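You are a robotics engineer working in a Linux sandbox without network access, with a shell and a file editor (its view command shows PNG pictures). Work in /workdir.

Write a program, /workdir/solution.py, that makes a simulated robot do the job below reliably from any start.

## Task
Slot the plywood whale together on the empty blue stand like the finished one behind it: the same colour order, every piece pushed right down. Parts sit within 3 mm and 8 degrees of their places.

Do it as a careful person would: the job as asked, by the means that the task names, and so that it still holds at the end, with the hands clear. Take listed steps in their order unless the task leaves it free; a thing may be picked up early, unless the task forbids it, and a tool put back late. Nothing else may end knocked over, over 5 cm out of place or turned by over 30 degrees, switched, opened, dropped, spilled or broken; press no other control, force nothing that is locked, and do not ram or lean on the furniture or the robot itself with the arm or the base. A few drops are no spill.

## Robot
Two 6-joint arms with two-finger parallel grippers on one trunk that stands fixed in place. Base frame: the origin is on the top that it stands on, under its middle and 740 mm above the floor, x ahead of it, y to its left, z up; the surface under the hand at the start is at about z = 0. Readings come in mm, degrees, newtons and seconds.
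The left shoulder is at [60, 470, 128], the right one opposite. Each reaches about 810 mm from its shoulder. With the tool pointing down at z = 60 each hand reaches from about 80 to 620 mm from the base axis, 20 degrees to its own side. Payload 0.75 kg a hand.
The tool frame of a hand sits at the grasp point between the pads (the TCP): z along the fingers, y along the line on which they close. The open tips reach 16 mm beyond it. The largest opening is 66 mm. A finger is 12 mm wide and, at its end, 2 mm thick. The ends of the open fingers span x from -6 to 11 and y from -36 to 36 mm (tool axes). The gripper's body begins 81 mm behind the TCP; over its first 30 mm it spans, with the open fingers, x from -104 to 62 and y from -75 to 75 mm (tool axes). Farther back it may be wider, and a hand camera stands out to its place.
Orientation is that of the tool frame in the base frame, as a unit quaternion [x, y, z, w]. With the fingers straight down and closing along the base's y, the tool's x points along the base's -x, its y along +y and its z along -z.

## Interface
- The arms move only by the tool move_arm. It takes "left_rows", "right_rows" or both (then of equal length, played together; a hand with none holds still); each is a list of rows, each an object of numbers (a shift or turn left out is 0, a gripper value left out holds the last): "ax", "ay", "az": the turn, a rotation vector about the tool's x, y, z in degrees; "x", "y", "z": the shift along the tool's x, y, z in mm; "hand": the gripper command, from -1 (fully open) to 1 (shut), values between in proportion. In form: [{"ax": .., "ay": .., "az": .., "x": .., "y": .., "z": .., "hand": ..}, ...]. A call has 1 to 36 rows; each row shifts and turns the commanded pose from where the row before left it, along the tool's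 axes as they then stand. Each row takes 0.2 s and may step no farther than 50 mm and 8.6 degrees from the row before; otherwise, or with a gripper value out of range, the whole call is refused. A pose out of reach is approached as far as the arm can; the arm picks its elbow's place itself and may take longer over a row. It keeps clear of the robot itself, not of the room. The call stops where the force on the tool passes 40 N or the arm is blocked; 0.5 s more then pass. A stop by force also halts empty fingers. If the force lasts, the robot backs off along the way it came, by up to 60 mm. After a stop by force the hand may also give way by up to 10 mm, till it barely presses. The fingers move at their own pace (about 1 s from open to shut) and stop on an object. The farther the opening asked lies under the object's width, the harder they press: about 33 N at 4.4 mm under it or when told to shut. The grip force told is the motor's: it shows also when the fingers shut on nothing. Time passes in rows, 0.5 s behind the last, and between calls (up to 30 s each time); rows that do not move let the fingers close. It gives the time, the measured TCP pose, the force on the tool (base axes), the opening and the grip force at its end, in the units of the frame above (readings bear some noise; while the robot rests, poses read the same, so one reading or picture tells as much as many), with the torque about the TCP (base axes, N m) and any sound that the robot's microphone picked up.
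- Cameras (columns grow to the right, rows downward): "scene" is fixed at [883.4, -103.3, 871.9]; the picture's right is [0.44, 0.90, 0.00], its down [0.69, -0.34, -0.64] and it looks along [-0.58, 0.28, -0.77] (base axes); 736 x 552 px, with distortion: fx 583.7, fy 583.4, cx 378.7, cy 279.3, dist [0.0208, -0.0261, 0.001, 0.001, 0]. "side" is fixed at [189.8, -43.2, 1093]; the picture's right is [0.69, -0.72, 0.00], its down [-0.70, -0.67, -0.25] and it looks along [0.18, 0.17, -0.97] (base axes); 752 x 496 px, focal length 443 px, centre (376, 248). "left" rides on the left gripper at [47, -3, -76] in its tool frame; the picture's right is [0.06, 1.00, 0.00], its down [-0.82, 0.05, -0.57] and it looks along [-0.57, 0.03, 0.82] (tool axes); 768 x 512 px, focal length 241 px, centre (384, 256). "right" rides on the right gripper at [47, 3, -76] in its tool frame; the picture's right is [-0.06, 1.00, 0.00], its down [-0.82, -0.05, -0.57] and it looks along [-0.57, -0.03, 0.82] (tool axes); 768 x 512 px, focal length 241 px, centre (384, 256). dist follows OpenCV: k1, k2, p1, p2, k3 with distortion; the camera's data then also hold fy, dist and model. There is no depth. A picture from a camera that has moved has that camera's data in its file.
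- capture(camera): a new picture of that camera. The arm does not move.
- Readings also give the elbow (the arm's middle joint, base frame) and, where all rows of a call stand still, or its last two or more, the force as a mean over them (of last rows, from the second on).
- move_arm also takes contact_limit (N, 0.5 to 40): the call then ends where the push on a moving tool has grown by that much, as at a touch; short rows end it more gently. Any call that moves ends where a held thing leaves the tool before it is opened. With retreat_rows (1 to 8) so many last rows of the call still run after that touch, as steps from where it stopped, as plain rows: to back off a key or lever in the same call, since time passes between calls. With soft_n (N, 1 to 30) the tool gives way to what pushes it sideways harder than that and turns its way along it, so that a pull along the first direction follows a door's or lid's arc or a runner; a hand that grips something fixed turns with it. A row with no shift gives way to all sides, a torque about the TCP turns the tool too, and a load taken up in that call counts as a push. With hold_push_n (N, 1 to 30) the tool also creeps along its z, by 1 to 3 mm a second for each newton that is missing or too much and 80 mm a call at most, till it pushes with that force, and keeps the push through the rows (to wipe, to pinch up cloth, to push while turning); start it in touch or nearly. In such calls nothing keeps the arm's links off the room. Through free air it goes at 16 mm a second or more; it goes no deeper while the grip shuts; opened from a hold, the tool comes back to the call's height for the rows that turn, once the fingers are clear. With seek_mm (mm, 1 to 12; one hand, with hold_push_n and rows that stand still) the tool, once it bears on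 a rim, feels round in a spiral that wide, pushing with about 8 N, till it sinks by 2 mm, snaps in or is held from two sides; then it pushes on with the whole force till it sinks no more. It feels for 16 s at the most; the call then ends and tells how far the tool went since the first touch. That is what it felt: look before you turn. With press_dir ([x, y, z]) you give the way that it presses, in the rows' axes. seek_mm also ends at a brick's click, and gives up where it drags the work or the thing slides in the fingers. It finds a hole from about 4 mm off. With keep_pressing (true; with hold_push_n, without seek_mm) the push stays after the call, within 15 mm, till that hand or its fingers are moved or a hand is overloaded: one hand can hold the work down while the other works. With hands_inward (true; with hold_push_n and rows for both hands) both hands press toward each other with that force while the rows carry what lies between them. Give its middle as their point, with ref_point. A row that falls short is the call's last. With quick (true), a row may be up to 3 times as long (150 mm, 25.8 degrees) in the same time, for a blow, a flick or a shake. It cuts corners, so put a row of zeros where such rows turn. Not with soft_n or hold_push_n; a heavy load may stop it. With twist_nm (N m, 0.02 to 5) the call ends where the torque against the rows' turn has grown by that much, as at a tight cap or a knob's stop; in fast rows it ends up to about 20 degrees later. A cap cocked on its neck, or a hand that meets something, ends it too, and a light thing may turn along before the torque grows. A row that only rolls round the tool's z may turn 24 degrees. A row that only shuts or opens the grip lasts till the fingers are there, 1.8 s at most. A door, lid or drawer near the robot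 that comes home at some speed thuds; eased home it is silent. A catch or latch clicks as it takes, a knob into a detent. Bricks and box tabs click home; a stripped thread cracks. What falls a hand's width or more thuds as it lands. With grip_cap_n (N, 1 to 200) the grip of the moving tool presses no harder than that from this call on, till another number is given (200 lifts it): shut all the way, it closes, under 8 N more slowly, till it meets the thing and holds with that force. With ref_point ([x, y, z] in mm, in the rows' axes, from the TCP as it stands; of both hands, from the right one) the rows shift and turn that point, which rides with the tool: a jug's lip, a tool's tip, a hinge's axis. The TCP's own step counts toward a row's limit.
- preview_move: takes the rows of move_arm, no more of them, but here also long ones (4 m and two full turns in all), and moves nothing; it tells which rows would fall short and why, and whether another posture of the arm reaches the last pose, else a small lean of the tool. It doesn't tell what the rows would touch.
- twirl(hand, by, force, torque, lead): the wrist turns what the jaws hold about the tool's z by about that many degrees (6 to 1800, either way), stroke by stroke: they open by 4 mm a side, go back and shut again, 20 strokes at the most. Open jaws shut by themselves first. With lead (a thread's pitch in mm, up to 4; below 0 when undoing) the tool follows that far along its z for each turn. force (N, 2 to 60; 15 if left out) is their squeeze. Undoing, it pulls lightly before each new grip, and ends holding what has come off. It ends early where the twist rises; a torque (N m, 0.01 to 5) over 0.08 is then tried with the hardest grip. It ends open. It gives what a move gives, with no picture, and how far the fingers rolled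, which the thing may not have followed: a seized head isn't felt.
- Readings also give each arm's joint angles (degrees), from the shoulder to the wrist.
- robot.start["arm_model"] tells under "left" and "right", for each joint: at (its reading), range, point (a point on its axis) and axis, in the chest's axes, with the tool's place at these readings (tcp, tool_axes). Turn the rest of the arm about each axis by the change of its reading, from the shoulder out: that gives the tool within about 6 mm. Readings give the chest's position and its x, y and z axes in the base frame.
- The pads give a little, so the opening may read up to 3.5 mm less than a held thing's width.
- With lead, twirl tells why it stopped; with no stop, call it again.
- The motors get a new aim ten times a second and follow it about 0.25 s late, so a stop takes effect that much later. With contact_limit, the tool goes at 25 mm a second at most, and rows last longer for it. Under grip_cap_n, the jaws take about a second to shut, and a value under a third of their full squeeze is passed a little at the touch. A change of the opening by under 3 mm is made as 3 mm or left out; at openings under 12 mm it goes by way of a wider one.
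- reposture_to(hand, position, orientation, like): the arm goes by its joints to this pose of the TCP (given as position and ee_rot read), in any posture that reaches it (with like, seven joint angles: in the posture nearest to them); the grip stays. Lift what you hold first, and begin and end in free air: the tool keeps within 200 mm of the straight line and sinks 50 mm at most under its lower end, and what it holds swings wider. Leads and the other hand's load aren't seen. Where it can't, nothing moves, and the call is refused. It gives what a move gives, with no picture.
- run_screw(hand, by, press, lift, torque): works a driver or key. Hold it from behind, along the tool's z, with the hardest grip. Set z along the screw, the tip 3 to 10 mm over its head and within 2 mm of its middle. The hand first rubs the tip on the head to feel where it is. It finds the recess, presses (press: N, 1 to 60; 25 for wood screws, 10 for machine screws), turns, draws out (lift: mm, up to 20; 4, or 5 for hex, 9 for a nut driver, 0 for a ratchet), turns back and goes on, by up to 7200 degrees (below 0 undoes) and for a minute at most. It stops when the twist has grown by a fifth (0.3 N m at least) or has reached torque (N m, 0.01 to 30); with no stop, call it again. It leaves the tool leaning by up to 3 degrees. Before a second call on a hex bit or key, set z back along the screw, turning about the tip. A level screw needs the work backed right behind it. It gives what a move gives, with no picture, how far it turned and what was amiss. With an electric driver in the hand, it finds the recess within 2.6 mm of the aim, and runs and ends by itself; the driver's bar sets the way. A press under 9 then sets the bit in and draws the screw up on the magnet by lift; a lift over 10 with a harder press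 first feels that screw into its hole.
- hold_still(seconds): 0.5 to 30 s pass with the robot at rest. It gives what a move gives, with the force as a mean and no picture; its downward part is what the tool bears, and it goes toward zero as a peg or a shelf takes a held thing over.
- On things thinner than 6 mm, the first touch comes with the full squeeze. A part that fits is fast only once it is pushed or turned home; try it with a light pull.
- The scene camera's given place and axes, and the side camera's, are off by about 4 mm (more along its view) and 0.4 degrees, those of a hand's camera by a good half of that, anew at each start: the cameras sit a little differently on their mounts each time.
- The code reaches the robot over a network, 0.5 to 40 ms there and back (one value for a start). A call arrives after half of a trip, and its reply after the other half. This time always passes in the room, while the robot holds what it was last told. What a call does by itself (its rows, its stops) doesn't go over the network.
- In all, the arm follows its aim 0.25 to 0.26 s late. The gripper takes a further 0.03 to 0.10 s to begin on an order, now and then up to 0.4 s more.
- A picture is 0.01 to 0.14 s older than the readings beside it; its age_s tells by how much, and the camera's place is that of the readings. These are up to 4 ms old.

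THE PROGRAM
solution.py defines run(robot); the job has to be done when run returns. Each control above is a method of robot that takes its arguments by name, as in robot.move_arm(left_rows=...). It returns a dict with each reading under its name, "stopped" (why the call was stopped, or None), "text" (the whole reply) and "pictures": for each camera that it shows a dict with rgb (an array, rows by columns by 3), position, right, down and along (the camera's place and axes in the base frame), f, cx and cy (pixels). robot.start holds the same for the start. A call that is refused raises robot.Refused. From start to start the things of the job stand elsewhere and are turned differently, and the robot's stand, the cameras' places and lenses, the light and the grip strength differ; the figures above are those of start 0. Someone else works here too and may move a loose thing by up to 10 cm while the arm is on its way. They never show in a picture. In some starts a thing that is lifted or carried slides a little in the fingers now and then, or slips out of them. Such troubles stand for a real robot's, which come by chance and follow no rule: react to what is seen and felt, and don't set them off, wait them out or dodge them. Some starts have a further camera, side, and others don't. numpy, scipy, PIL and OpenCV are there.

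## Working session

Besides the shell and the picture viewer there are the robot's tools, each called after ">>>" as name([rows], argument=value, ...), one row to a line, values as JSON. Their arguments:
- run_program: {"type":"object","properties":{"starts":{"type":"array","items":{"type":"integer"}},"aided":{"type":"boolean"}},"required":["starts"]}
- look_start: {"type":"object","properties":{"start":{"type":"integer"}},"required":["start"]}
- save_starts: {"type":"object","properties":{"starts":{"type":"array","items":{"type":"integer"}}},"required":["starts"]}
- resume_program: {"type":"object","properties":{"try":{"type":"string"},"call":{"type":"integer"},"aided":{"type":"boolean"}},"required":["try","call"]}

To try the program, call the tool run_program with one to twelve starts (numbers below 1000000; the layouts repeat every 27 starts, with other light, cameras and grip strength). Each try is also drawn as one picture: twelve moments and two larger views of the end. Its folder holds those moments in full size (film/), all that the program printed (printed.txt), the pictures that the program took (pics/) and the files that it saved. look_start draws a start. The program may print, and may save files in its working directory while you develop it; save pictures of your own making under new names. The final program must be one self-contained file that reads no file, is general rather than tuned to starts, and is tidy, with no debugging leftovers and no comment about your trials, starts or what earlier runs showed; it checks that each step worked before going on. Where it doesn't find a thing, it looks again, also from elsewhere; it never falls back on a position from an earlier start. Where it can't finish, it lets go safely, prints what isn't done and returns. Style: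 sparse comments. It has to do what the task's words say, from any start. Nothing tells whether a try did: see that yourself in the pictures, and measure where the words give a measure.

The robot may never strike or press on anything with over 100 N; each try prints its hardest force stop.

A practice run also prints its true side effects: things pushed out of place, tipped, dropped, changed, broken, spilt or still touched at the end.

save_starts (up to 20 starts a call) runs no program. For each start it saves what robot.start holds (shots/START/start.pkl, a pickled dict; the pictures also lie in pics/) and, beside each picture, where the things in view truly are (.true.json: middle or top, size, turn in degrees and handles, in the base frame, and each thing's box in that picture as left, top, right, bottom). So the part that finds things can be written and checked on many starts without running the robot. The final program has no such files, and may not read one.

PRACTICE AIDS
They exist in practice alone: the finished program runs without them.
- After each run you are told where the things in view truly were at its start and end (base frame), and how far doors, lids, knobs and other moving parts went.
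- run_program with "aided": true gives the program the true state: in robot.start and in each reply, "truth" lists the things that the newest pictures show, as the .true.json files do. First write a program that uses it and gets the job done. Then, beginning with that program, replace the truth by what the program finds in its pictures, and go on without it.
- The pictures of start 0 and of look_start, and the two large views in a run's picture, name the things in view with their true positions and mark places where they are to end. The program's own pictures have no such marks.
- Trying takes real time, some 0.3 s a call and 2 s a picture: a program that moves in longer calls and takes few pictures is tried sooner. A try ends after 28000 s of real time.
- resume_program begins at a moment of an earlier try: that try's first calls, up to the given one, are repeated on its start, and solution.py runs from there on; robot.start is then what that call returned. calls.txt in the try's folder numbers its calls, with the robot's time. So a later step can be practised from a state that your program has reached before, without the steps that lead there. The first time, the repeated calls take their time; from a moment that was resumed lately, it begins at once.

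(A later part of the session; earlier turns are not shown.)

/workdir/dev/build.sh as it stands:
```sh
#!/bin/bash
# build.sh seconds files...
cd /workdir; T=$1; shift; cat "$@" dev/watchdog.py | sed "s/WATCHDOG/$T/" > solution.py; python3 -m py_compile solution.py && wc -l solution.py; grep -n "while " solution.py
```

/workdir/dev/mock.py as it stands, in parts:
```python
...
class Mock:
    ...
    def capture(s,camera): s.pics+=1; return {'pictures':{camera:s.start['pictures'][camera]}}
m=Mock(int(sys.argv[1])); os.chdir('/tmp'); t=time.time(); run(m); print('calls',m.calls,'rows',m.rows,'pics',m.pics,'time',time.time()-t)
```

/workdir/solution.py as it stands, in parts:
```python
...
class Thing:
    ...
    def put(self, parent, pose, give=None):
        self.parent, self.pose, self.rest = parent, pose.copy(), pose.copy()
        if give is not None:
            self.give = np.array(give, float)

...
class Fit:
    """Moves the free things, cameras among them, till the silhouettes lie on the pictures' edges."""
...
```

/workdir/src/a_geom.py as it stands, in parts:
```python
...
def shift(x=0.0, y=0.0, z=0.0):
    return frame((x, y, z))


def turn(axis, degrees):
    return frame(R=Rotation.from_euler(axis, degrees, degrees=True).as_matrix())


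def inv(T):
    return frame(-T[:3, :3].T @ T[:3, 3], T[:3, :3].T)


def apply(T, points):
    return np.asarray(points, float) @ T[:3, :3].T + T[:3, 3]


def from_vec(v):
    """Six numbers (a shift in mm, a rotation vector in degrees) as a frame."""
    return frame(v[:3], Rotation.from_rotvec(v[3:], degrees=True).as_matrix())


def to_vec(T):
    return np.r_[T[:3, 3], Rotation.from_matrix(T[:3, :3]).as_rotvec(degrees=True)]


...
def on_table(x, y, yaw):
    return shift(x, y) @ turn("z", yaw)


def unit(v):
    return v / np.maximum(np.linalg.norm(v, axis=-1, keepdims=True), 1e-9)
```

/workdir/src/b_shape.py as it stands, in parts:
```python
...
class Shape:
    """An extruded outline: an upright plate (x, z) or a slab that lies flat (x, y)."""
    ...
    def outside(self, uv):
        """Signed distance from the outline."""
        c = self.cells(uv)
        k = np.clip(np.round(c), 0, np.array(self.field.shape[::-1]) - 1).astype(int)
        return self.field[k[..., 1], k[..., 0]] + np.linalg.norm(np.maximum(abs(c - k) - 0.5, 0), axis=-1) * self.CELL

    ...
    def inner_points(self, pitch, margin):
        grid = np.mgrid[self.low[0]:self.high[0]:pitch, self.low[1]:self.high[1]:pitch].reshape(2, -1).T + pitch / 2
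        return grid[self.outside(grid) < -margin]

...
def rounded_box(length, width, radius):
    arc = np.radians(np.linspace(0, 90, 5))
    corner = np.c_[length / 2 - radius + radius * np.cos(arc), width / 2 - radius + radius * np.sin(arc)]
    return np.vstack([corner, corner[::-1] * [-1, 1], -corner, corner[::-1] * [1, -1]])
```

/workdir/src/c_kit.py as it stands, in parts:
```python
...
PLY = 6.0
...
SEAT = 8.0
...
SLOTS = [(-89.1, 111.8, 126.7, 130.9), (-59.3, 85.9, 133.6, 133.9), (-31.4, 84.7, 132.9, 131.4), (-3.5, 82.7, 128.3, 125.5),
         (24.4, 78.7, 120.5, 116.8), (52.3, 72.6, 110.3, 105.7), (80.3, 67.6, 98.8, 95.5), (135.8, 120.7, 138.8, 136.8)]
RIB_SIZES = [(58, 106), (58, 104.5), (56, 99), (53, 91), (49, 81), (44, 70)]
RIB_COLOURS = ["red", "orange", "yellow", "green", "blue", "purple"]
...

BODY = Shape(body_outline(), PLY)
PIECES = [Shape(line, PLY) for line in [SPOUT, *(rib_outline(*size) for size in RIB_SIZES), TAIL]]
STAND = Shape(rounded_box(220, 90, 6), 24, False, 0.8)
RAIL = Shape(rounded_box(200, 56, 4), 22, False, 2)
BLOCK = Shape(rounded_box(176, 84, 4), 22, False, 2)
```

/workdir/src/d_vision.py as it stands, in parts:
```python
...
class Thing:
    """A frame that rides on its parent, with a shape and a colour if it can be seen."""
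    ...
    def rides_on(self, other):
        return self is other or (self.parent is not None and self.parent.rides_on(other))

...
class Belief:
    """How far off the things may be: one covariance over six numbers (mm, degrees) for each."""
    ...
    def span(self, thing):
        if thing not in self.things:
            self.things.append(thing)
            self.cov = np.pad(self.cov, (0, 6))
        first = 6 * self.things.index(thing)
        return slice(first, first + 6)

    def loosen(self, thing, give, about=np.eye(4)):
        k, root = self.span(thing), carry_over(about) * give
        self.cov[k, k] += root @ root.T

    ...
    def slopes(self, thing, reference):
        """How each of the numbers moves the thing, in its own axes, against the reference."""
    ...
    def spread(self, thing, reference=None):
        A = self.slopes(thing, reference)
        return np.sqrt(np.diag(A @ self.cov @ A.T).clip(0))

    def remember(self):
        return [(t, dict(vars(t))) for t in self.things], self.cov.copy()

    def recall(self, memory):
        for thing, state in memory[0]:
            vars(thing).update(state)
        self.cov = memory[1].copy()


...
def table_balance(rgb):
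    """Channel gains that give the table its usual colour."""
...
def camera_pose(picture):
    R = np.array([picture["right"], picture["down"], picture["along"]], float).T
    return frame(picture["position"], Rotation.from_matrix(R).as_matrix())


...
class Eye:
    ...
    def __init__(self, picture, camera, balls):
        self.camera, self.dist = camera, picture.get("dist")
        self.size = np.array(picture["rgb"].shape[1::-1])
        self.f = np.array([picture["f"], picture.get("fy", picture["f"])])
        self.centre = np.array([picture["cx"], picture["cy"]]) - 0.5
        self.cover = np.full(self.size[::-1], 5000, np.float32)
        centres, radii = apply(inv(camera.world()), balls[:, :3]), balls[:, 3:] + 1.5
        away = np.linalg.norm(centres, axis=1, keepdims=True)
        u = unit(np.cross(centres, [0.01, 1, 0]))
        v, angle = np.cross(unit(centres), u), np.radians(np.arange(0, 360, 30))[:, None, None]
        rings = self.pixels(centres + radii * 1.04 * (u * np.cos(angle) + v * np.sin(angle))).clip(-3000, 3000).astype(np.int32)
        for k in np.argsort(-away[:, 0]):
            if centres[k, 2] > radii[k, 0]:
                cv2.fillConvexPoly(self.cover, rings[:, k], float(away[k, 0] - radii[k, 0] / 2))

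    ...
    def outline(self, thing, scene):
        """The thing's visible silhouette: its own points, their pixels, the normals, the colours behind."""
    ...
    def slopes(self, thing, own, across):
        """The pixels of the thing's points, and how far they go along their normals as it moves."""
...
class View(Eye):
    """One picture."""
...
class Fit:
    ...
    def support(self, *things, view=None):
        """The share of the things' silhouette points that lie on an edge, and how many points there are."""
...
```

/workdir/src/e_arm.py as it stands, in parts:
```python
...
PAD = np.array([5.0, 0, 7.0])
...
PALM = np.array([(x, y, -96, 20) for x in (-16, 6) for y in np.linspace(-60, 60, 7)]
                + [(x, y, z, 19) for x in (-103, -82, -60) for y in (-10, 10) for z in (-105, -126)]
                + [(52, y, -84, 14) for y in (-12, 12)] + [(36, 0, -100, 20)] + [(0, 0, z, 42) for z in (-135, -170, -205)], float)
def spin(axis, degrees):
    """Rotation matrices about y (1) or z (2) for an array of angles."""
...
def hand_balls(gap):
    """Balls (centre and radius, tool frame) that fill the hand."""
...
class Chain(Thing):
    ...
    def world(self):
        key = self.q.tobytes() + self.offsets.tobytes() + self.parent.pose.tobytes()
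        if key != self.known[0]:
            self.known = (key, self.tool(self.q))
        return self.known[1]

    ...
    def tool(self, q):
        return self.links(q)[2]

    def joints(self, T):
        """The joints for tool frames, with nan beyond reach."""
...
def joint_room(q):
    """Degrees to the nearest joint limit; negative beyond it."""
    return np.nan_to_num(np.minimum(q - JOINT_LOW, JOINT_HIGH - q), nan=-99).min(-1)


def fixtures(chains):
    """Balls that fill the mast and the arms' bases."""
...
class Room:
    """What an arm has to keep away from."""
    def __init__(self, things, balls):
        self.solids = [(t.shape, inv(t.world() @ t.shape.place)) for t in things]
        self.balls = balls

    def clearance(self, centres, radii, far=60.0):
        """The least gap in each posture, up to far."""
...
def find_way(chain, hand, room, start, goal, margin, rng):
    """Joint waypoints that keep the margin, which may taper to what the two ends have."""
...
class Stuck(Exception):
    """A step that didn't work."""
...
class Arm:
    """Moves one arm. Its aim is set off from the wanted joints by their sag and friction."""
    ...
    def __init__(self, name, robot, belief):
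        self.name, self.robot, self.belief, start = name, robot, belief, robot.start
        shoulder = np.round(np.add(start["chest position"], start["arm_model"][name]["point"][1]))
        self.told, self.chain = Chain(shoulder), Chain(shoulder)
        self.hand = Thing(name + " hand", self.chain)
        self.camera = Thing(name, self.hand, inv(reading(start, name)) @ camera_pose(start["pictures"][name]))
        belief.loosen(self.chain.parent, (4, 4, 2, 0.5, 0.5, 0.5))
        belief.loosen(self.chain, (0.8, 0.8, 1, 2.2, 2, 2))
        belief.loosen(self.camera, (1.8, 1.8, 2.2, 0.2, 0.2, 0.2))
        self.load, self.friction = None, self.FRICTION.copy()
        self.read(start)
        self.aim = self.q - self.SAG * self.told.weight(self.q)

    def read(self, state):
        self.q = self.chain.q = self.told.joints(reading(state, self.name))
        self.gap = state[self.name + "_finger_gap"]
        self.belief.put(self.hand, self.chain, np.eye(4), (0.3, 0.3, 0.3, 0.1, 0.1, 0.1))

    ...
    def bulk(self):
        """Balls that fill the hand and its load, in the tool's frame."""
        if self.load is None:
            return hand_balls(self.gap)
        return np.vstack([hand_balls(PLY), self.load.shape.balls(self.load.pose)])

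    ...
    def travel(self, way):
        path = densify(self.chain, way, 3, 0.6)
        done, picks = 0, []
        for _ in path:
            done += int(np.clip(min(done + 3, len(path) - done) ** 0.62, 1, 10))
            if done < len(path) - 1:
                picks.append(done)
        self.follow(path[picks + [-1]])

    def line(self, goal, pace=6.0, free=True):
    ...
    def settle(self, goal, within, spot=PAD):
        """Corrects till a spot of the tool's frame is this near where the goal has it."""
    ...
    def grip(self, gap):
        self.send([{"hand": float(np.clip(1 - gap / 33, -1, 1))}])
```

```bash
cd /workdir; cat > src/g_plan.py <<'E'


# ---------------------------------------------------------------- planning

OPEN, LOOSE, WIDE = 22.0, 14.0, 66.0
BACK_OFF = shift(z=-36)


def grasp_at(spot, tilt):
    """The tool's frame on a plate: pads at the spot, leaning by tilt, the camera on the side of x."""
    return shift(spot[0], 0, spot[1]) @ turn("y", 180 + tilt) @ turn("z", 180) @ shift(*-PAD)


def piece_grasps(shape):
    """(cost, tool frame) for pinching a piece by its faces near the top."""
    spots, grasps = shape.inner_points(1.0, 3), []
    for tilt, off_middle in itertools.product(range(-30, 91, 10), (1, 0)):
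        s, c = np.sin(np.radians(tilt)), np.cos(np.radians(tilt))
        pad = spots[:, None] + np.array([(8, -4.5), (8, 4.5), (0, -6), (0, 6), (-11, 0)]) @ [[-s, -c], [c, -s]]
        depth, side = shape.outside(pad), pad[:, :4, 0] * np.sign(tilt + 1)
        cost = ((depth[:, :4] + 1).clip(0).sum(1) + 0.3 * abs(depth[:, 4] - 2) + 0.1 * abs(spots[:, 0]) - 0.12 * spots[:, 1]
                + 3 * off_middle * (8 - side.min(1)).clip(0))
        spot = spots[cost.argmin()]
        price = ((tilt - 35) / 30) ** 2 + abs(spot[0]) / 15
        grasps += [(price, turn("z", flip) @ grasp_at(spot, tilt)) for flip in (0, 180)]
    return grasps


def body_grasps():
    """(cost, tool frame) for pinching the body by a tooth between two slots."""
    grasps = []
    for (x, *_, near), (beyond, _, far, _) in zip(SLOTS[:6], SLOTS[1:7]):
        spot = (x + beyond) / 2, (near + far) / 2 - 12
        for tilt, flip in itertools.product(range(-60, 61, 10), (0, 180)):
            price = ((tilt - 10) / 25) ** 2 + ((spot[0] - 5) / 35) ** 2
            grasps.append((price, shift(spot[0]) @ turn("z", flip) @ grasp_at((0, spot[1]), tilt)))
    return grasps


def strain(arm, poses, gap, room, least):
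    """A cost for going through the poses with fingers this wide; inf where it can't."""
    q = arm.chain.joints(np.array(poses))
    slack = joint_room(q).min()
    if slack < 1.5:
        return np.inf
    clear = room.clearance(*arm.chain.balls(q, hand_balls(gap)), far=8).min()
    return np.inf if clear < least else (max(0, 16 - slack) / 8) ** 2 + ((8 - clear) / 4) ** 2


def hands_apart(one, other):
    """The least gap between the hands of a handover, given their frames on the part."""
    a = hand_balls(OPEN)
    return (cdist(apply(one, a[:, :3]), apply(other, a[:, :3])) - a[:, 3] - a[:, 3:]).min()


def meeting_place(giver, held, taker, wanted, room, rng):
    """A pose of the part in the air at which both arms can hold it; None if there is none."""
    count = 3000
    T = np.tile(np.eye(4), (count, 1, 1))
    lean = rng.normal(0, (0, 25, 18), (count, 3)) + rng.uniform(-180, 180, (count, 1)) * [1, 0, 0]
    T[:, :3, :3] = Rotation.from_euler("ZYX", lean, degrees=True).as_matrix()
    T[:, :3, 3] = rng.uniform((130, -90, 250), (400, 90, 380), (count, 3)) - T[:, :3, :3] @ held[:3, 3]
    q = [arm.chain.joints(T @ grasp @ move) for arm, grasp in ((giver, held), (taker, wanted)) for move in (np.eye(4), BACK_OFF)]
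    slack = np.min([joint_room(each) for each in q], axis=0)
    cost = -np.minimum(slack, 25) + 0.15 * np.linalg.norm(lean[:, 1:], axis=1) + 0.03 * (abs(q[0][:, 3:]) + abs(q[2][:, 3:])).sum(1)
    for k in [k for k in np.argsort(cost) if slack[k] > 4][:25]:
        one, other = giver.balls(q[0][k], PALM), taker.balls(q[2][k], PALM)
        links = len(one) - len(PALM)
        gaps = cdist(one[:, :3], other[:, :3]) - one[:, 3:] - other[:, 3]
        if min(gaps[:links].min(), gaps[:, :links].min()) > 25 and min(room.clearance(b[:, :3], b[:, 3]) for b in (one, other)) > 45:
            return T[k]
    return None


def viewpoints(arm, point, rng, count, distances, heights):
    """Joints and camera frames from which the arm's camera has the point in front of its fingers."""
    around = np.c_[rng.uniform(-180, 180, count), 90 + rng.uniform(*heights, count), 180 + rng.normal(0, 25, count)]
    T = np.tile(np.eye(4), (count, 1, 1))
    T[:, :3, :3] = Rotation.from_euler("ZYZ", around, degrees=True).as_matrix()
    T[:, :3, 3] = point - T[:, :3, 2] * rng.uniform(*distances, (count, 1))
    T[:, :3, :3] = T[:, :3, :3] @ spin(1, rng.uniform(4, 34, count))
    T = T @ shift(*-arm.camera.pose[:3, 3])
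    q = arm.chain.joints(T)
    good = joint_room(q) > 3
    return q[good], T[good] @ arm.camera.pose
E
cat > src/f_table.py <<'E'


# ---------------------------------------------------------------- the things on the table

ON_TABLE = np.array([1, 1, 0, 0, 0, 0.4])
IN_GROOVE = (1.0, 0.3, 0.2, 1.0, 0.7, 0.6)
IN_HAND = (1.5, 0.2, 1.5, 0.6, 3.0, 0.6)
IN_SLOT = (0.3, 0.3, 0.3, 0.8, 0.8, 1.0)
IN_STAND = (0.4, 0.2, 0.2, 1.2, 0.15, 0.2)


class Part(Thing):
    """A piece of the whale: where it may sit on its host, how far it sinks to get there, how it can be held."""

    def __init__(self, name, shape, colour, host, seats, sink, grasps):
        super().__init__(name, shape=shape, colour=colour)
        self.host, self.seats, self.sink, self.grasps = host, seats, sink, grasps

    def offset(self):
        """How it lies against the nearest of its seats."""
        moves = [to_vec(inv(self.host.world() @ seat) @ self.world()) for seat in self.seats]
        return min(moves, key=lambda move: abs(move[3:]).max())
E
cat > src/h_job.py <<'E'


# ---------------------------------------------------------------- the job

PARKED = np.array([5, -35, 115, 0, 80, 0.0])
EFFORT = np.array([1, 1, 1, 0.5, 0.5, 0.35])


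class Job:
    def __init__(self, robot):
        self.robot, self.belief, self.rng = robot, Belief(), np.random.default_rng(0)
        self.arms = [Arm(name, robot, self.belief) for name in ("left", "right")]
        self.fixtures = fixtures([arm.told for arm in self.arms])
        self.cameras = {arm.name: arm.camera for arm in self.arms}
        self.balance = {}
        for name, picture in robot.start["pictures"].items():
            self.balance[name] = table_balance(picture["rgb"])
            if name not in self.cameras:
                self.cameras[name] = Thing(name, pose=camera_pose(picture))
                self.belief.loosen(self.cameras[name], (4, 4, 7, 0.4, 0.4, 0.4))
        self.stand = Thing("stand", shape=STAND, colour="blue")
        self.body = Part("body", BODY, "teal", self.stand, [shift(z=SEAT)], 24 - SEAT, body_grasps())
        self.pieces = []
        for shape, slot, depth, name, colour in zip(PIECES, SLOTS, DEPTHS, ["spout", *RIB_COLOURS, "tail"], ["white", *RIB_COLOURS, "teal"]):
            seats = [shift(slot[0], 0, slot[1] - depth) @ turn("z", yaw) for yaw in (90, -90)]
            self.pieces.append(Part(name, shape, colour, self.body, seats, max(slot[2:]) - slot[1] + depth, piece_grasps(shape)))
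        self.scene = []

    def other(self, arm):
        return self.arms[arm is self.arms[0]]

    def robot_balls(self):
        return np.vstack([self.fixtures] + [arm.balls(hand=hand_balls(max(arm.gap, PLY))) for arm in self.arms])

    def room(self, arm=None, but=None):
        """What is in an arm's way; without an arm, what is in the way of both."""
        things = [t for t in self.scene if t is not but and not any(t.rides_on(each.hand) for each in self.arms)]
        return Room(things, self.fixtures if arm is None else np.vstack([self.fixtures, self.other(arm).balls()]))

    # moving

    def go(self, arm, q, margin=22):
        """Travels through free air; parks the other arm if it is in the way."""
        for _ in range(2):
            room = self.room(arm)
            if room.clearance(*arm.chain.balls(q, arm.bulk())) > 1:
                way = find_way(arm.chain, arm.bulk(), room, arm.q, q, margin, self.rng)
                if way is not None:
                    return arm.travel(way)
            if q is not PARKED:
                self.park(self.other(arm))
            margin *= 0.6
        raise Stuck(f"no way for the {arm.name} arm")

    def park(self, arm):
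        if abs(arm.q - PARKED).max() > 5:
            self.go(arm, PARKED)

    # looking

    def capture(self, name):
        picture = self.robot.capture(camera=name)["pictures"][name]
        return View(picture, self.cameras[name], self.robot_balls(), self.balance[name])

    def look(self, *arms):
        """Corrects the belief by new pictures, leaving out the things that aren't where they were."""
        views = [self.capture(arm.name) for arm in arms]
        seen = [t for t in self.scene if t.colour not in ("", "wood")]
        coarse = [v for v in views if self.belief.spread(v.camera, self.stand)[3:].max() > 0.7]
        memory = self.belief.remember()
        fit = Fit(self.belief, views, seen, self.scene, coarse)
        missing = [t for t in seen if fit.support(t)[0] < 0.3 and fit.support(t)[1] > 0]
        if missing:
            self.belief.recall(memory)
            fit = Fit(self.belief, views, [t for t in seen if t not in missing] or seen, self.scene, coarse)
        return fit

    def calibrate(self, arm):
        """Looks at the things from the postures in which the hand's true place is least known."""
        if arm.gap < WIDE - 5:
            arm.grip(WIDE)
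        room, hand = self.room(arm), arm.bulk()
        targets = [self.stand, self.body, *self.pieces[1:7:2], *self.pieces[2:7:2]]
        poses = np.vstack([viewpoints(arm, apply(t.world(), t.shape.middle), self.rng, 150, (190, 280), (35, 80))[0] for t in targets])
        poses = self.rng.permutation(poses)[:120]
        poses = poses[room.clearance(*arm.chain.balls(poses, hand)) > 50]
        k = self.belief.span(arm.chain)
        for count in range(6):
            doubt = np.array([np.trace(J @ self.belief.cov[k, k] @ J.T) for J in map(arm.chain.jacobian, poses)])
            effort = np.linalg.norm((poses - arm.q) * EFFORT, axis=1)
            self.go(arm, poses[np.argmax(np.log(doubt) - effort / (60 if count == 0 else 250))], 40)
            self.look(arm)

    def watch(self, arm, part, poses):
        """Brings the free arm to where its camera best sees the part at these poses."""
        holder = self.other(arm)
        postures = holder.chain.joints(np.array(poses) @ inv(part.pose))
        bodies = [holder.balls(q) for q in postures]
        foot = np.mean([T[:3, 3] for T in poses], axis=0) + [0, 0, 15]
        q, cameras = viewpoints(arm, foot, self.rng, 4000, (150, 300), (15, 65))
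        rays = foot - cameras[:, :3, 3]
        cost = (np.linalg.norm(rays, axis=1) / 100 - 2.5 * abs(unit(rays) @ poses[0][:3, 1])
                + np.linalg.norm((q - arm.q) * EFFORT, axis=1) / 150)
        room, hand = Room(self.room().things, np.vstack([self.fixtures, *bodies])), hand_balls(WIDE)
        order = np.argsort(cost)[:400]
        order = order[room.clearance(*arm.chain.balls(q[order], hand), far=30) > 24][:25]
        if not len(order):
            raise Stuck(f"no view of the {part.name}")
        others = [t for t in self.scene if t is not part]
        for k in order:
            for T, posture in zip(poses, postures):
                balls = np.vstack([self.fixtures, holder.balls(posture, hand_balls(PLY)), arm.balls(q[k], hand)])
                eye = Eye(self.robot.start["pictures"][arm.name], Thing("eye", pose=cameras[k]), balls)
                ghost = Thing("ghost", pose=T, shape=part.shape)
                own, _, across, _ = eye.outline(ghost, others + [ghost])
                J = eye.slopes(ghost, own, across)[1]
                cov = np.linalg.inv(J.T @ J / 4 + np.diag(1 / np.square([4, 1, 4, 1, 5, 1])))
                cost[k] += 5 * np.sqrt(cov.diagonal() @ [1, 0, 1, 0, 1, 0]) / len(poses)
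        if arm.gap < WIDE - 5:
            arm.grip(WIDE)
        self.go(arm, q[order[cost[order].argmin()]])

    # deciding who holds a part, and how

    def plan(self, part):
        """The cheapest steps (arm, grasp, where it takes over) that bring the part to a seat, and that seat."""
        room, here = self.room(but=part), part.world()
        states = [(arm, price, grasp) for arm in self.arms for price, grasp in part.grasps]
        holder = next((arm for arm in self.arms if arm.load is part), None)
        if holder is None:
            starts = [(strain(arm, [here @ g, here @ g @ BACK_OFF, shift(z=60) @ here @ g], OPEN, room, 2.5) + price / 2, arm, g)
                      for arm, price, g in states]
        else:
            starts = [(0, holder, inv(part.pose))]
        ends = []
        for arm, price, g in states + ([] if holder is None else [(holder, 0, starts[0][2])]):
            for seat in part.seats:
                T = part.host.world() @ seat @ g
                cost = strain(arm, [T, T @ BACK_OFF, shift(z=part.sink + 22) @ T], LOOSE, room, 1.5) + price
                if np.isfinite(cost):
                    ends.append((cost, arm, g, seat))
        routes = [(first + last + 8 * (a is not b), a, g, b, h, seat) for first, a, g in starts if np.isfinite(first)
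                  for last, b, h, seat in ends if a is not b or g is h]
        for _, a, g, b, h, seat in sorted(routes, key=lambda route: route[0])[:1500]:
            if a is b:
                return [(a, g, None)], seat
            if hands_apart(g, h) > 6:
                place = meeting_place(a, g, b, h, room, self.rng)
                if place is not None:
                    return [(a, g, None), (b, h, place)], seat
        raise Stuck(f"the {part.name} is out of reach")

    # handling

    def take(self, arm, part, grasp):
        """From just in front of the part: moves in and shuts."""
        arm.line(part.world() @ grasp @ shift(z=-12))
        arm.line(part.world() @ grasp, 4)
        arm.settle(part.world() @ grasp, 1.2)
        pose = inv(arm.pose()) @ part.world()
        arm.grip(0)
        if not 2 < arm.gap < PLY + 2:
            raise Stuck(f"the {part.name} isn't in the fingers")
        self.belief.put(part, arm.hand, flush(pose), IN_HAND, shift(*apply(grasp, PAD)))
        arm.load = part

    def pick(self, arm, part, grasp):
        if abs(arm.gap - OPEN) > 3:
            arm.grip(OPEN)
        self.go(arm, arm.chain.joints(part.world() @ grasp @ BACK_OFF))
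        self.look(arm)
        holder = part.parent
        self.take(arm, part, grasp)
        arm.line(shift(z=24) @ arm.pose(), 5, free=False)
        arm.line(shift(z=30) @ arm.pose(), 12)
        self.belief.loosen(holder, ON_TABLE)

    def hand_over(self, part, taker, grasp, place):
        giver = self.other(taker)
        self.go(giver, giver.chain.joints(place @ inv(part.pose)))
        self.watch(taker, part, [part.world()])
        self.loosen_grip(giver)
        self.look(taker)
        taker.grip(OPEN)
        self.go(taker, taker.chain.joints(part.world() @ grasp @ BACK_OFF), 15)
        self.look(taker)
        self.take(taker, part, grasp)
        giver.load = None
        giver.grip(OPEN)
        giver.line(giver.pose() @ BACK_OFF, 8)

    def loosen_grip(self, arm):
        self.belief.loosen(arm.load, IN_HAND, inv(arm.load.pose) @ shift(*PAD))

    def insert(self, arm, part, seat):
        def above(height):
            return part.host.world() @ shift(z=height) @ seat

        def hand(height):
            return above(height) @ inv(part.pose)

        watcher = self.other(arm)
        self.go(arm, arm.chain.joints(hand(part.sink + 20)))
        self.watch(watcher, part, [above(part.sink + 10), above(0)])
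        self.loosen_grip(arm)
        self.look(watcher, arm)
        for height in (12, 7, 3):
            arm.line(hand(part.sink + height), 4)
        self.look(watcher, arm)
        arm.settle(hand(part.sink + 1), 0.7, part.pose[:3, 3])
        for height in (part.sink - 8, part.sink / 2 - 8, -2, -7):
            arm.line(hand(height), 4, free=False)
            self.loosen_grip(arm)
            self.belief.loosen(self.stand, ON_TABLE / 2)
            self.belief.loosen(self.body, IN_STAND)
            self.look(watcher)
        arm.grip(LOOSE)
        arm.load = None
        self.belief.put(part, part.host, seat, np.array(IN_STAND if part is self.body else IN_SLOT) + [0, 0, 3, 0, 0, 0])
        arm.line(arm.pose() @ BACK_OFF, 8)
        self.look(watcher, arm)

    def fit(self, part):
        steps, seat = self.plan(part)
        self.pick(steps[0][0], part, steps[0][1])
        for arm, grasp, place in steps[1:]:
            self.hand_over(part, arm, grasp, place)
        self.insert(steps[-1][0], part, seat)


def flush(pose):
    """A plate's pose in the hand once the pads lie flat on it."""
    normal = pose[:3, 1] * np.sign(pose[1, 1])
    pose = shift(*PAD) @ from_vec(np.r_[0, 0, 0, np.degrees(np.cross(normal, [0, 1, 0]))]) @ shift(*-PAD) @ pose
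    return shift(y=-pose[1, 3]) @ pose
E
python3 - <<'E'
p='/workdir/src/c_kit.py'; s=open(p).read()
s=s.replace("BODY = Shape","DEPTHS = [17, *(h / 2 for _, h in RIB_SIZES), 17]\nBODY = Shape"); open(p,'w').write(s)
p='/workdir/src/e_arm.py'; s=open(p).read()
s=s.replace("        self.balls = balls\n","        self.things, self.balls = things, balls\n"); open(p,'w').write(s)
E
cat > dev/trace.py <<'E'


# ---- practice only: logging, overlays, recording
import pickle, time, os, functools, traceback
np.set_printoptions(precision=2, suppress=True, linewidth=220)
LOG = []
T0 = time.time()
STATE = {'n': 0, 'depth': 0, 'calls': 0, 'job': None}
def log(*a):
    with open('log.txt', 'a') as f: print('%3d' % STATE['calls'], ' ' * STATE['depth'], *a, file=f)
class Recorder:
    def __init__(s, robot): s.robot = robot; s.start = robot.start; s.Refused = robot.Refused
    def __getattr__(s, name):
        def call(**k):
            STATE['calls'] += 1
            r = getattr(s.robot, name)(**k)
            LOG.append((name, k, {a: b for a, b in r.items() if a != 'pictures'}, {c: {a: b for a, b in p.items() if a != 'rgb'} for c, p in r.get('pictures', {}).items()}))
            if name == 'move_arm':
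                STATE['last'] = r
                if r['stopped'] or any(w in r['text'] for w in ('short', 'ound', 'thud', 'click', 'clear')): log('TEXT', r['stopped'], r['text'][:400].replace('\n', ' | '))
            return r
        return call
def overlay(view, fit, name, sc=1.5):
    im = cv2.resize((np.clip(view.rgb, 0, 1) ** 0.8 * 255).astype('uint8')[:, :, ::-1], None, fx=sc, fy=sc, interpolation=cv2.INTER_CUBIC)
    for v, thing, own, found, across, plain, _ in fit.marks:
        if v is view:
            px = view.slopes(thing, own, across)[0]; miss = ((found - px) * across).sum(1)
            for p, m, q in zip(px, miss, plain):
                cv2.circle(im, (int((p[0] + .5) * sc * 16 - 8), int((p[1] + .5) * sc * 16 - 8)), 10, (0, 255, 0) if abs(m) < 1.2 and q > .15 else (0, 0, 255) if q > .15 else (255, 0, 255), -1, cv2.LINE_AA, 4)
    os.makedirs('ov', exist_ok=True); cv2.imwrite(f'ov/{name}.jpg', im, [cv2.IMWRITE_JPEG_QUALITY, 88])
def nm(a):
    if isinstance(a, (Thing, Arm)): return a.name
    if isinstance(a, (int, float, str, np.floating)): return str(a if isinstance(a, str) else round(float(a), 1))
    return '.'
def traced(cls, name, after=None, head=True):
    f = getattr(cls, name)
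    @functools.wraps(f)
    def g(self, *a, **k):
        if head: log(name, *[nm(x) for x in a if nm(x) != '.'])
        STATE['depth'] += 1; t = time.process_time()
        try:
            r = f(self, *a, **k)
            if after: after(self, r, time.process_time() - t, *a, **k)
            return r
        except Stuck as e:
            if not getattr(e, 'told', 0): log('STUCK', e); e.told = 1
            raise
        finally: STATE['depth'] -= 1
    setattr(cls, name, g)
def after_follow(arm, r, t, path, free=True):
    d = arm.pose()[:3, 3] - arm.chain.tool(path[-1])[:3, 3]; s = STATE['last']
    log('>', arm.name[0], len(path), 'free' if free else 'push', 'miss', d.round(1), (arm.q - path[-1]), 'gap', arm.gap, 'F', np.round(s[arm.name + '_ft_force']), 'q', arm.q.round().astype(int))
SHOTS = []
def after_look(job, fit, t, *arms):
    if fit is None: return
    views = list(dict.fromkeys(m[0] for m in fit.marks))
    for k, v in enumerate(views):
        overlay(v, fit, '%03d_%s' % (STATE['calls'], v.camera.name))
    things = list(dict.fromkeys(m[1] for m in fit.marks))
    log('look', *[v.camera.name[0] for v in views], '%.1fs' % t, 'chi %.0f' % fit.surprise, ' '.join('%s %.2f/%d' % (x.name[:3], *fit.support(x)) for x in things))
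    for p in [job.body] + job.pieces:
        if p in job.scene and p.host in job.scene and np.linalg.norm(p.offset()[:2]) < 20 and p is STATE.get('part'):
            log('    ', p.name, 'off', p.offset(), 'sd', job.belief.spread(p, p.host), 'in', p.parent.name, to_vec(p.pose) if p.parent is not p.host else '')
    SHOTS.append((STATE['calls'], [v.camera.name for v in views], {c: x.world() for c, x in job.cameras.items()}, {x.name: x.world() for x in job.scene}, {a.name: (a.q, a.gap, a.pose()) for a in job.arms}, nm(STATE.get('part'))))
def tilt_of(g): return '%.0f@%.0f,%.0f' % (np.degrees(np.arctan2(g[2, 0] * -1, -g[2, 2])), *apply(g, PAD)[[0, 2]])
def after_plan(job, r, t, part):
    STATE['part'] = part; log('%.1fs' % t, [(a.name, tilt_of(g), None if p is None else to_vec(p).round()) for a, g, p in r[0]])
def install():
    traced(Arm, 'follow', after_follow, False); traced(Arm, 'grip', lambda a, r, t, g: log('gap', a.gap, STATE['last'][a.name + '_grasp_force']))
    traced(Job, 'look', after_look, False); traced(Job, 'plan', after_plan)
    for n in TRACE:
        if hasattr(Job, n): traced(Job, n)
TRACE = ['calibrate', 'watch', 'take', 'pick', 'hand_over', 'insert', 'park', 'survey', 'press', 'recover', 'check', 'let_go', 'search']
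def from_truth(job, truth, noise=0.0):
    rng = np.random.default_rng(1); B = job.belief; T = {}
    names = {'spout': 0, 'red': 1, 'orange': 2, 'yellow': 3, 'green': 4, 'blue whale rib': 5, 'purple': 6, 'tail': 7}
    holders = []
    for t in truth:
        n = t['name']; P = on_table(*t['centre'][:2], t['yaw'])
        if 'stand' in n: B.put(job.stand, None, P, ON_TABLE * 2); job.scene.append(job.stand)
        elif 'rail' in n or 'block' in n:
            x = Thing(n.split()[1], shape=RAIL if 'rail' in n else BLOCK, colour='wood'); B.put(x, None, P, ON_TABLE * 2); job.scene.append(x); holders.append(x)
        elif 'model' in n: job.scene.append(Thing('model', None, P, Shape(rounded_box(290, 100, 10), 188, False)))
    for t in truth:
        n = t['name']; P = on_table(*t['centre'][:2], t['yaw'])
        part = job.body if 'body' in n else next((job.pieces[i] for k, i in names.items() if k in n), None)
        if part is None: continue
        P = P @ (shift(-16, 0, 8) if part is job.body else turn('z', -90) @ shift(z=8))
        h = min(holders, key=lambda x: np.linalg.norm(x.pose[:2, 3] - P[:2, 3]))
        B.put(part, h, inv(h.pose) @ P, IN_GROOVE); job.scene.append(part)
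def finish(job):
    pickle.dump((LOG, SHOTS, {k: v for k, v in job.robot.start.items() if k != 'pictures'}, job.balance), open('rec.pkl', 'wb'))
    for a in job.arms: log(a.name, 'base', to_vec(a.chain.parent.pose), 'off', a.chain.offsets, 'cam', a.camera.pose[:3, 3], 'fr', a.friction)
    print('real %.0f cpu %.0f calls %d' % (time.time() - T0, time.process_time(), STATE['calls']))
E
cat > dev/exp4.py <<'E'


def show(job, arm, part):
    other = job.other(arm)
    other.grip(WIDE)
    room = job.room()
    for k, (dist, yaw) in enumerate(((135, 0), (135, 20), (150, -20))):
        best = None
        for _ in range(1500):
            P = shift(*job.rng.uniform((150, -100, 230), (400, 100, 330))) @ turn('z', job.rng.uniform(-180, 180)) @ turn('x', job.rng.uniform(-50, 50)) @ turn('y', job.rng.uniform(-40, 40))
            side = job.rng.choice([-1, 1])
            C = P @ shift(*(part.shape.middle * [0, 0, 0.8 if part is not job.body else 0.3])) @ turn('z', yaw) @ turn('x', 90 * side) @ turn('z', job.rng.uniform(-180, 180)) @ shift(z=-dist * (1.3 if part is job.body else 1)) @ turn('y', 14) @ shift(*-other.camera.pose[:3, 3])
            qa, qb = arm.chain.joints(P @ inv(part.pose)), other.chain.joints(C)
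            if min(joint_room(qa), joint_room(qb)) < 4: continue
            a, b = arm.balls(qa), other.balls(qb)
            if (cdist(a[:, :3], b[:, :3]) - a[:, 3:] - b[:, 3]).min() < 18 or min(room.clearance(x[:, :3], x[:, 3]) for x in (a, b)) < 30: continue
            cost = np.linalg.norm((qa - arm.q) * EFFORT) + np.linalg.norm((qb - other.q) * EFFORT) + 300 * C[2, 2]
            if best is None or cost < best[0]: best = cost, qa, qb
        if best is None: continue
        job.go(arm, best[1]); job.go(other, best[2], 15); log('SHOW', part.name); job.loosen_grip(arm); job.look(other)
        if k == 1 and part is not job.pieces[0] and part is not job.pieces[7]: break

def run(robot):
    install(); job = Job(Recorder(robot))
    try:
        from_truth(job, robot.start['truth'])
        for arm in job.arms: job.park(arm)
        for arm in job.arms: job.calibrate(arm); job.park(arm)
        for part in [job.body] + job.pieces[6::-1] + job.pieces[7:]:
            steps, seat = job.plan(part)
            job.pick(steps[0][0], part, steps[0][1])
            show(job, steps[0][0], part)
            for arm, grasp, place in steps[1:]: job.hand_over(part, arm, grasp, place)
            job.insert(steps[-1][0], part, seat)
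        for arm in job.arms: job.park(arm)
    except Stuck as e: print('stuck', e)
    except Exception: traceback.print_exc()
    finally: finish(job)
E
cat >> dev/mock.py <<'E'
E
python3 - <<'E'
s=open('/workdir/dev/mock.py').read()
s=s.replace("m=Mock(int(sys.argv[1])); os.chdir('/tmp');","""if '--blind' in sys.argv: Job.look=lambda s,*a: None
m=Mock(int(sys.argv[1])); os.makedirs('/tmp/m'+sys.argv[1],exist_ok=True); os.chdir('/tmp/m'+sys.argv[1]); open('log.txt','w');""")
open('/workdir/dev/mock.py','w').write(s)
E
dev/build.sh 1500 src/[a-h]_*.py dev/trace.py dev/exp4.py; timeout 300 python3 dev/mock.py 3 --blind | tail -8; grep -A1 -E "plan|STUCK" /tmp/m3/log.txt | grep -v '^--'
```

```text
1308 solution.py
real 3 cpu 4 calls 30
calls 30 rows 440 pics 0 time 2.805952548980713
 17  plan body
 17   0.4s [('left', '10@10,111', None)]<string>:799: ComplexWarning: Casting complex values to real discards the imaginary part
Traceback (most recent call last):
  File "<string>", line 1294, in run
  File "<string>", line 1208, in g
  File "<string>", line 1135, in insert
  File "<string>", line 1208, in g
  File "<string>", line 1044, in watch
  File "<string>", line 348, in __init__
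cv2.error: OpenCV(4.12.0) /io/opencv/modules/imgproc/src/drawing.cpp:2404: error: (-215:Assertion failed) points.checkVector(2, CV_32S) >= 0 in function 'fillConvexPoly'
```

```bash
cd /workdir; python3 - <<'E'
p='src/e_arm.py'; s=open(p).read()
s=s.replace("""            done += int(np.clip(min(done + 3, len(path) - done) ** 0.62, 1, 10))
            if done < len(path) - 1:
                picks.append(done)
""","""            done += min(int(min(done + 3, len(path) - done) ** 0.65), 10)
            if done >= len(path) - 1:
                break
            picks.append(done)
""")
open(p,'w').write(s)
p='src/d_vision.py'; s=open(p).read()
s=s.replace("rings[:, k], float","rings[:, k].copy(), float"); open(p,'w').write(s)
E
dev/build.sh 1500 src/[a-h]_*.py dev/trace.py dev/exp4.py; for s in 3 17; do timeout 300 python3 dev/mock.py $s --blind | tail -8; grep -A1 -E "plan|STUCK" /tmp/m$s/log.txt | grep -v '^--' | cut -c1-200; done
```

```text
1309 solution.py
real 23 cpu 25 calls 327
calls 327 rows 3423 pics 0 time 22.713140964508057
 16  plan body
 16   0.4s [('left', '10@10,111', None)]
 45  plan purple
 45   0.2s [('right', '50@18,48', None), ('left', '50@-18,48', array([180.,   3., 285.,   7.,  -6., -95.]))]
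 94  plan blue
 94   0.2s [('left', '50@-17,62', None)]
119  plan green
119   0.2s [('right', '30@-16,76', None)]
150  plan yellow
150   0.2s [('left', '30@-16,84', None)]
181  plan orange
181   0.2s [('left', '30@-16,90', None)]
216  plan red
216   0.2s [('right', '30@16,92', None)]
248  plan spout
248   0.2s [('left', '50@0,64', None)]
278  plan tail
278   0.3s [('right', '-30@26,61', None), ('left', '40@1,50', array([202., -31., 234.,  -0.,  -1., -65.]))]
real 24 cpu 26 calls 330
calls 330 rows 3620 pics 0 time 23.70797848701477
 16  plan body
 16   0.3s [('left', '10@10,111', None)]
 46  plan purple
 46   0.3s [('right', '40@-16,54', None)]
 77  plan blue
 77   0.3s [('left', '40@-17,60', None)]
104  plan green
104   0.2s [('right', '30@-16,76', None)]
137  plan yellow
137   0.2s [('left', '60@-18,80', None)]
168  plan orange
168   0.2s [('left', '60@-2,98', None), ('right', '50@18,86', array([ 143.,  -56.,  252.,   -2.,    4., -105.]))]
206  plan red
206   0.1s [('right', '30@-16,92', None)]
231  plan spout
231   0.4s [('left', '50@-18,54', None), ('right', '50@18,54', array([178.,  38., 295.,   1.,   2., -96.]))]
281  plan tail
281   0.4s [('right', '-30@26,61', None), ('left', '40@1,50', array([270.,  20., 186.,  -2.,  -1., -62.]))]
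```

>>> run_program(starts=[3,17], aided=true)

```text
start 3: the program ran to its end; ended at 954 s after 456 calls; force stops 0; side effects: none; picture: runs/009_start3/film.png
truly, at the start (base frame, mm): blue whale stand middle [297.0, -10.0, 12.0], turned 74.0 degrees; whale body middle [137.0, 20.0, 78.0], turned 106.0 degrees; red whale rib middle [131.0, -244.0, 61.0], turned 115.0 degrees; orange whale rib middle [379.0, 226.0, 60.0], turned 90.0 degrees; yellow whale rib middle [379.0, 310.0, 58.0], turned 90.0 degrees; green whale rib middle [167.0, -320.0, 54.0], turned 115.0 degrees; blue whale rib middle [379.0, 184.0, 48.0], turned 90.0 degrees; purple whale rib middle [113.0, -206.0, 43.0], turned 115.0 degrees; whale tail middle [149.0, -282.0, 43.0], turned 115.0 degrees; whale spout middle [379.0, 268.0, 43.0], turned 90.0 degrees; grooved block middle [379.0, 247.0, 11.0], turned 90.0 degrees; grooved rail middle [141.0, 5.0, 11.0], turned 106.0 degrees; grooved block middle [140.0, -263.0, 11.0], turned 115.0 degrees; finished whale model middle [-89.0, -228.0, 92.0], turned 121.0 degrees
truly, at the end (base frame, mm): blue whale stand middle [297.0, -11.0, 12.0], turned 74.0 degrees; whale body middle [228.0, 22.0, 26.0], turned 74.0 degrees; red whale rib middle [363.0, -89.0, 36.0], turned -106.0 degrees; orange whale rib middle [287.0, -41.0, 76.0], turned 74.0 degrees; yellow whale rib middle [294.0, -16.0, 74.0], turned 73.0 degrees; green whale rib middle [302.0, 12.0, 70.0], turned 74.0 degrees; blue whale rib middle [390.0, 17.0, 30.0], turned 74.0 degrees; purple whale rib middle [320.0, 65.0, 59.0], turned 73.0 degrees; whale tail middle [373.0, 104.0, 29.0], turned 72.0 degrees; whale spout middle [447.0, -150.0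, 35.0], turned 74.0 degrees; grooved block middle [379.0, 247.0, 11.0], turned 90.0 degrees; grooved block middle [141.0, -267.0, 11.0], turned 116.0 degrees
real 960 cpu 78 calls 456

start 17: the program ran to its end; ended at 1057 s after 497 calls; force stops 0; side effects: none; picture: runs/009_start17/film.png
truly, at the start (base frame, mm): blue whale stand middle [227.0, -23.0, 12.0], turned 107.0 degrees; whale body middle [97.0, 71.0, 78.0], turned 89.0 degrees; red whale rib middle [289.0, -296.0, 61.0], turned 109.0 degrees; orange whale rib middle [221.0, 254.0, 60.0], turned 96.0 degrees; yellow whale rib middle [212.0, 338.0, 58.0], turned 96.0 degrees; green whale rib middle [316.0, -375.0, 54.0], turned 109.0 degrees; blue whale rib middle [225.0, 212.0, 48.0], turned 96.0 degrees; purple whale rib middle [275.0, -256.0, 43.0], turned 109.0 degrees; whale tail middle [303.0, -336.0, 43.0], turned 109.0 degrees; whale spout middle [216.0, 296.0, 43.0], turned 96.0 degrees; grooved block middle [296.0, -316.0, 11.0], turned 109.0 degrees; grooved block middle [218.0, 275.0, 11.0], turned 96.0 degrees; grooved rail middle [97.0, 56.0, 11.0], turned 89.0 degrees; finished whale model middle [-77.0, -219.0, 92.0], turned 118.0 degrees
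truly, at the end (base frame, mm): blue whale stand middle [227.0, -24.0, 12.0], turned 107.0 degrees; whale body middle [307.0, 32.0, 21.0], turned 100.0 degrees; red whale rib middle [241.0, -80.0, 77.0], turned 107.0 degrees; orange whale rib middle [147.0, -75.0, 34.0], turned -80.0 degrees; yellow whale rib middle [229.0, -29.0, 74.0], turned -74.0 degrees; green whale rib middle [218.0, -1.0, 70.0], turned 106.0 degrees; blue whale rib middle [167.0, -33.0, 20.0], turned 17.0 degrees; purple whale rib middle [295.0, 95.0, 23.0], turned 101.0 degrees; whale tail middle [225.0, 120.0, 29.0], turned -64.0 degrees; whale spout middle [377.0, -80.0, 28.0], turned -79.0 degrees; grooved block middle [296.0, -316.0, 11.0], turned 109.0 degrees; grooved block middle [219.0, 271.0, 11.0], turned 96.0 degrees
real 1032 cpu 79 calls 497
```

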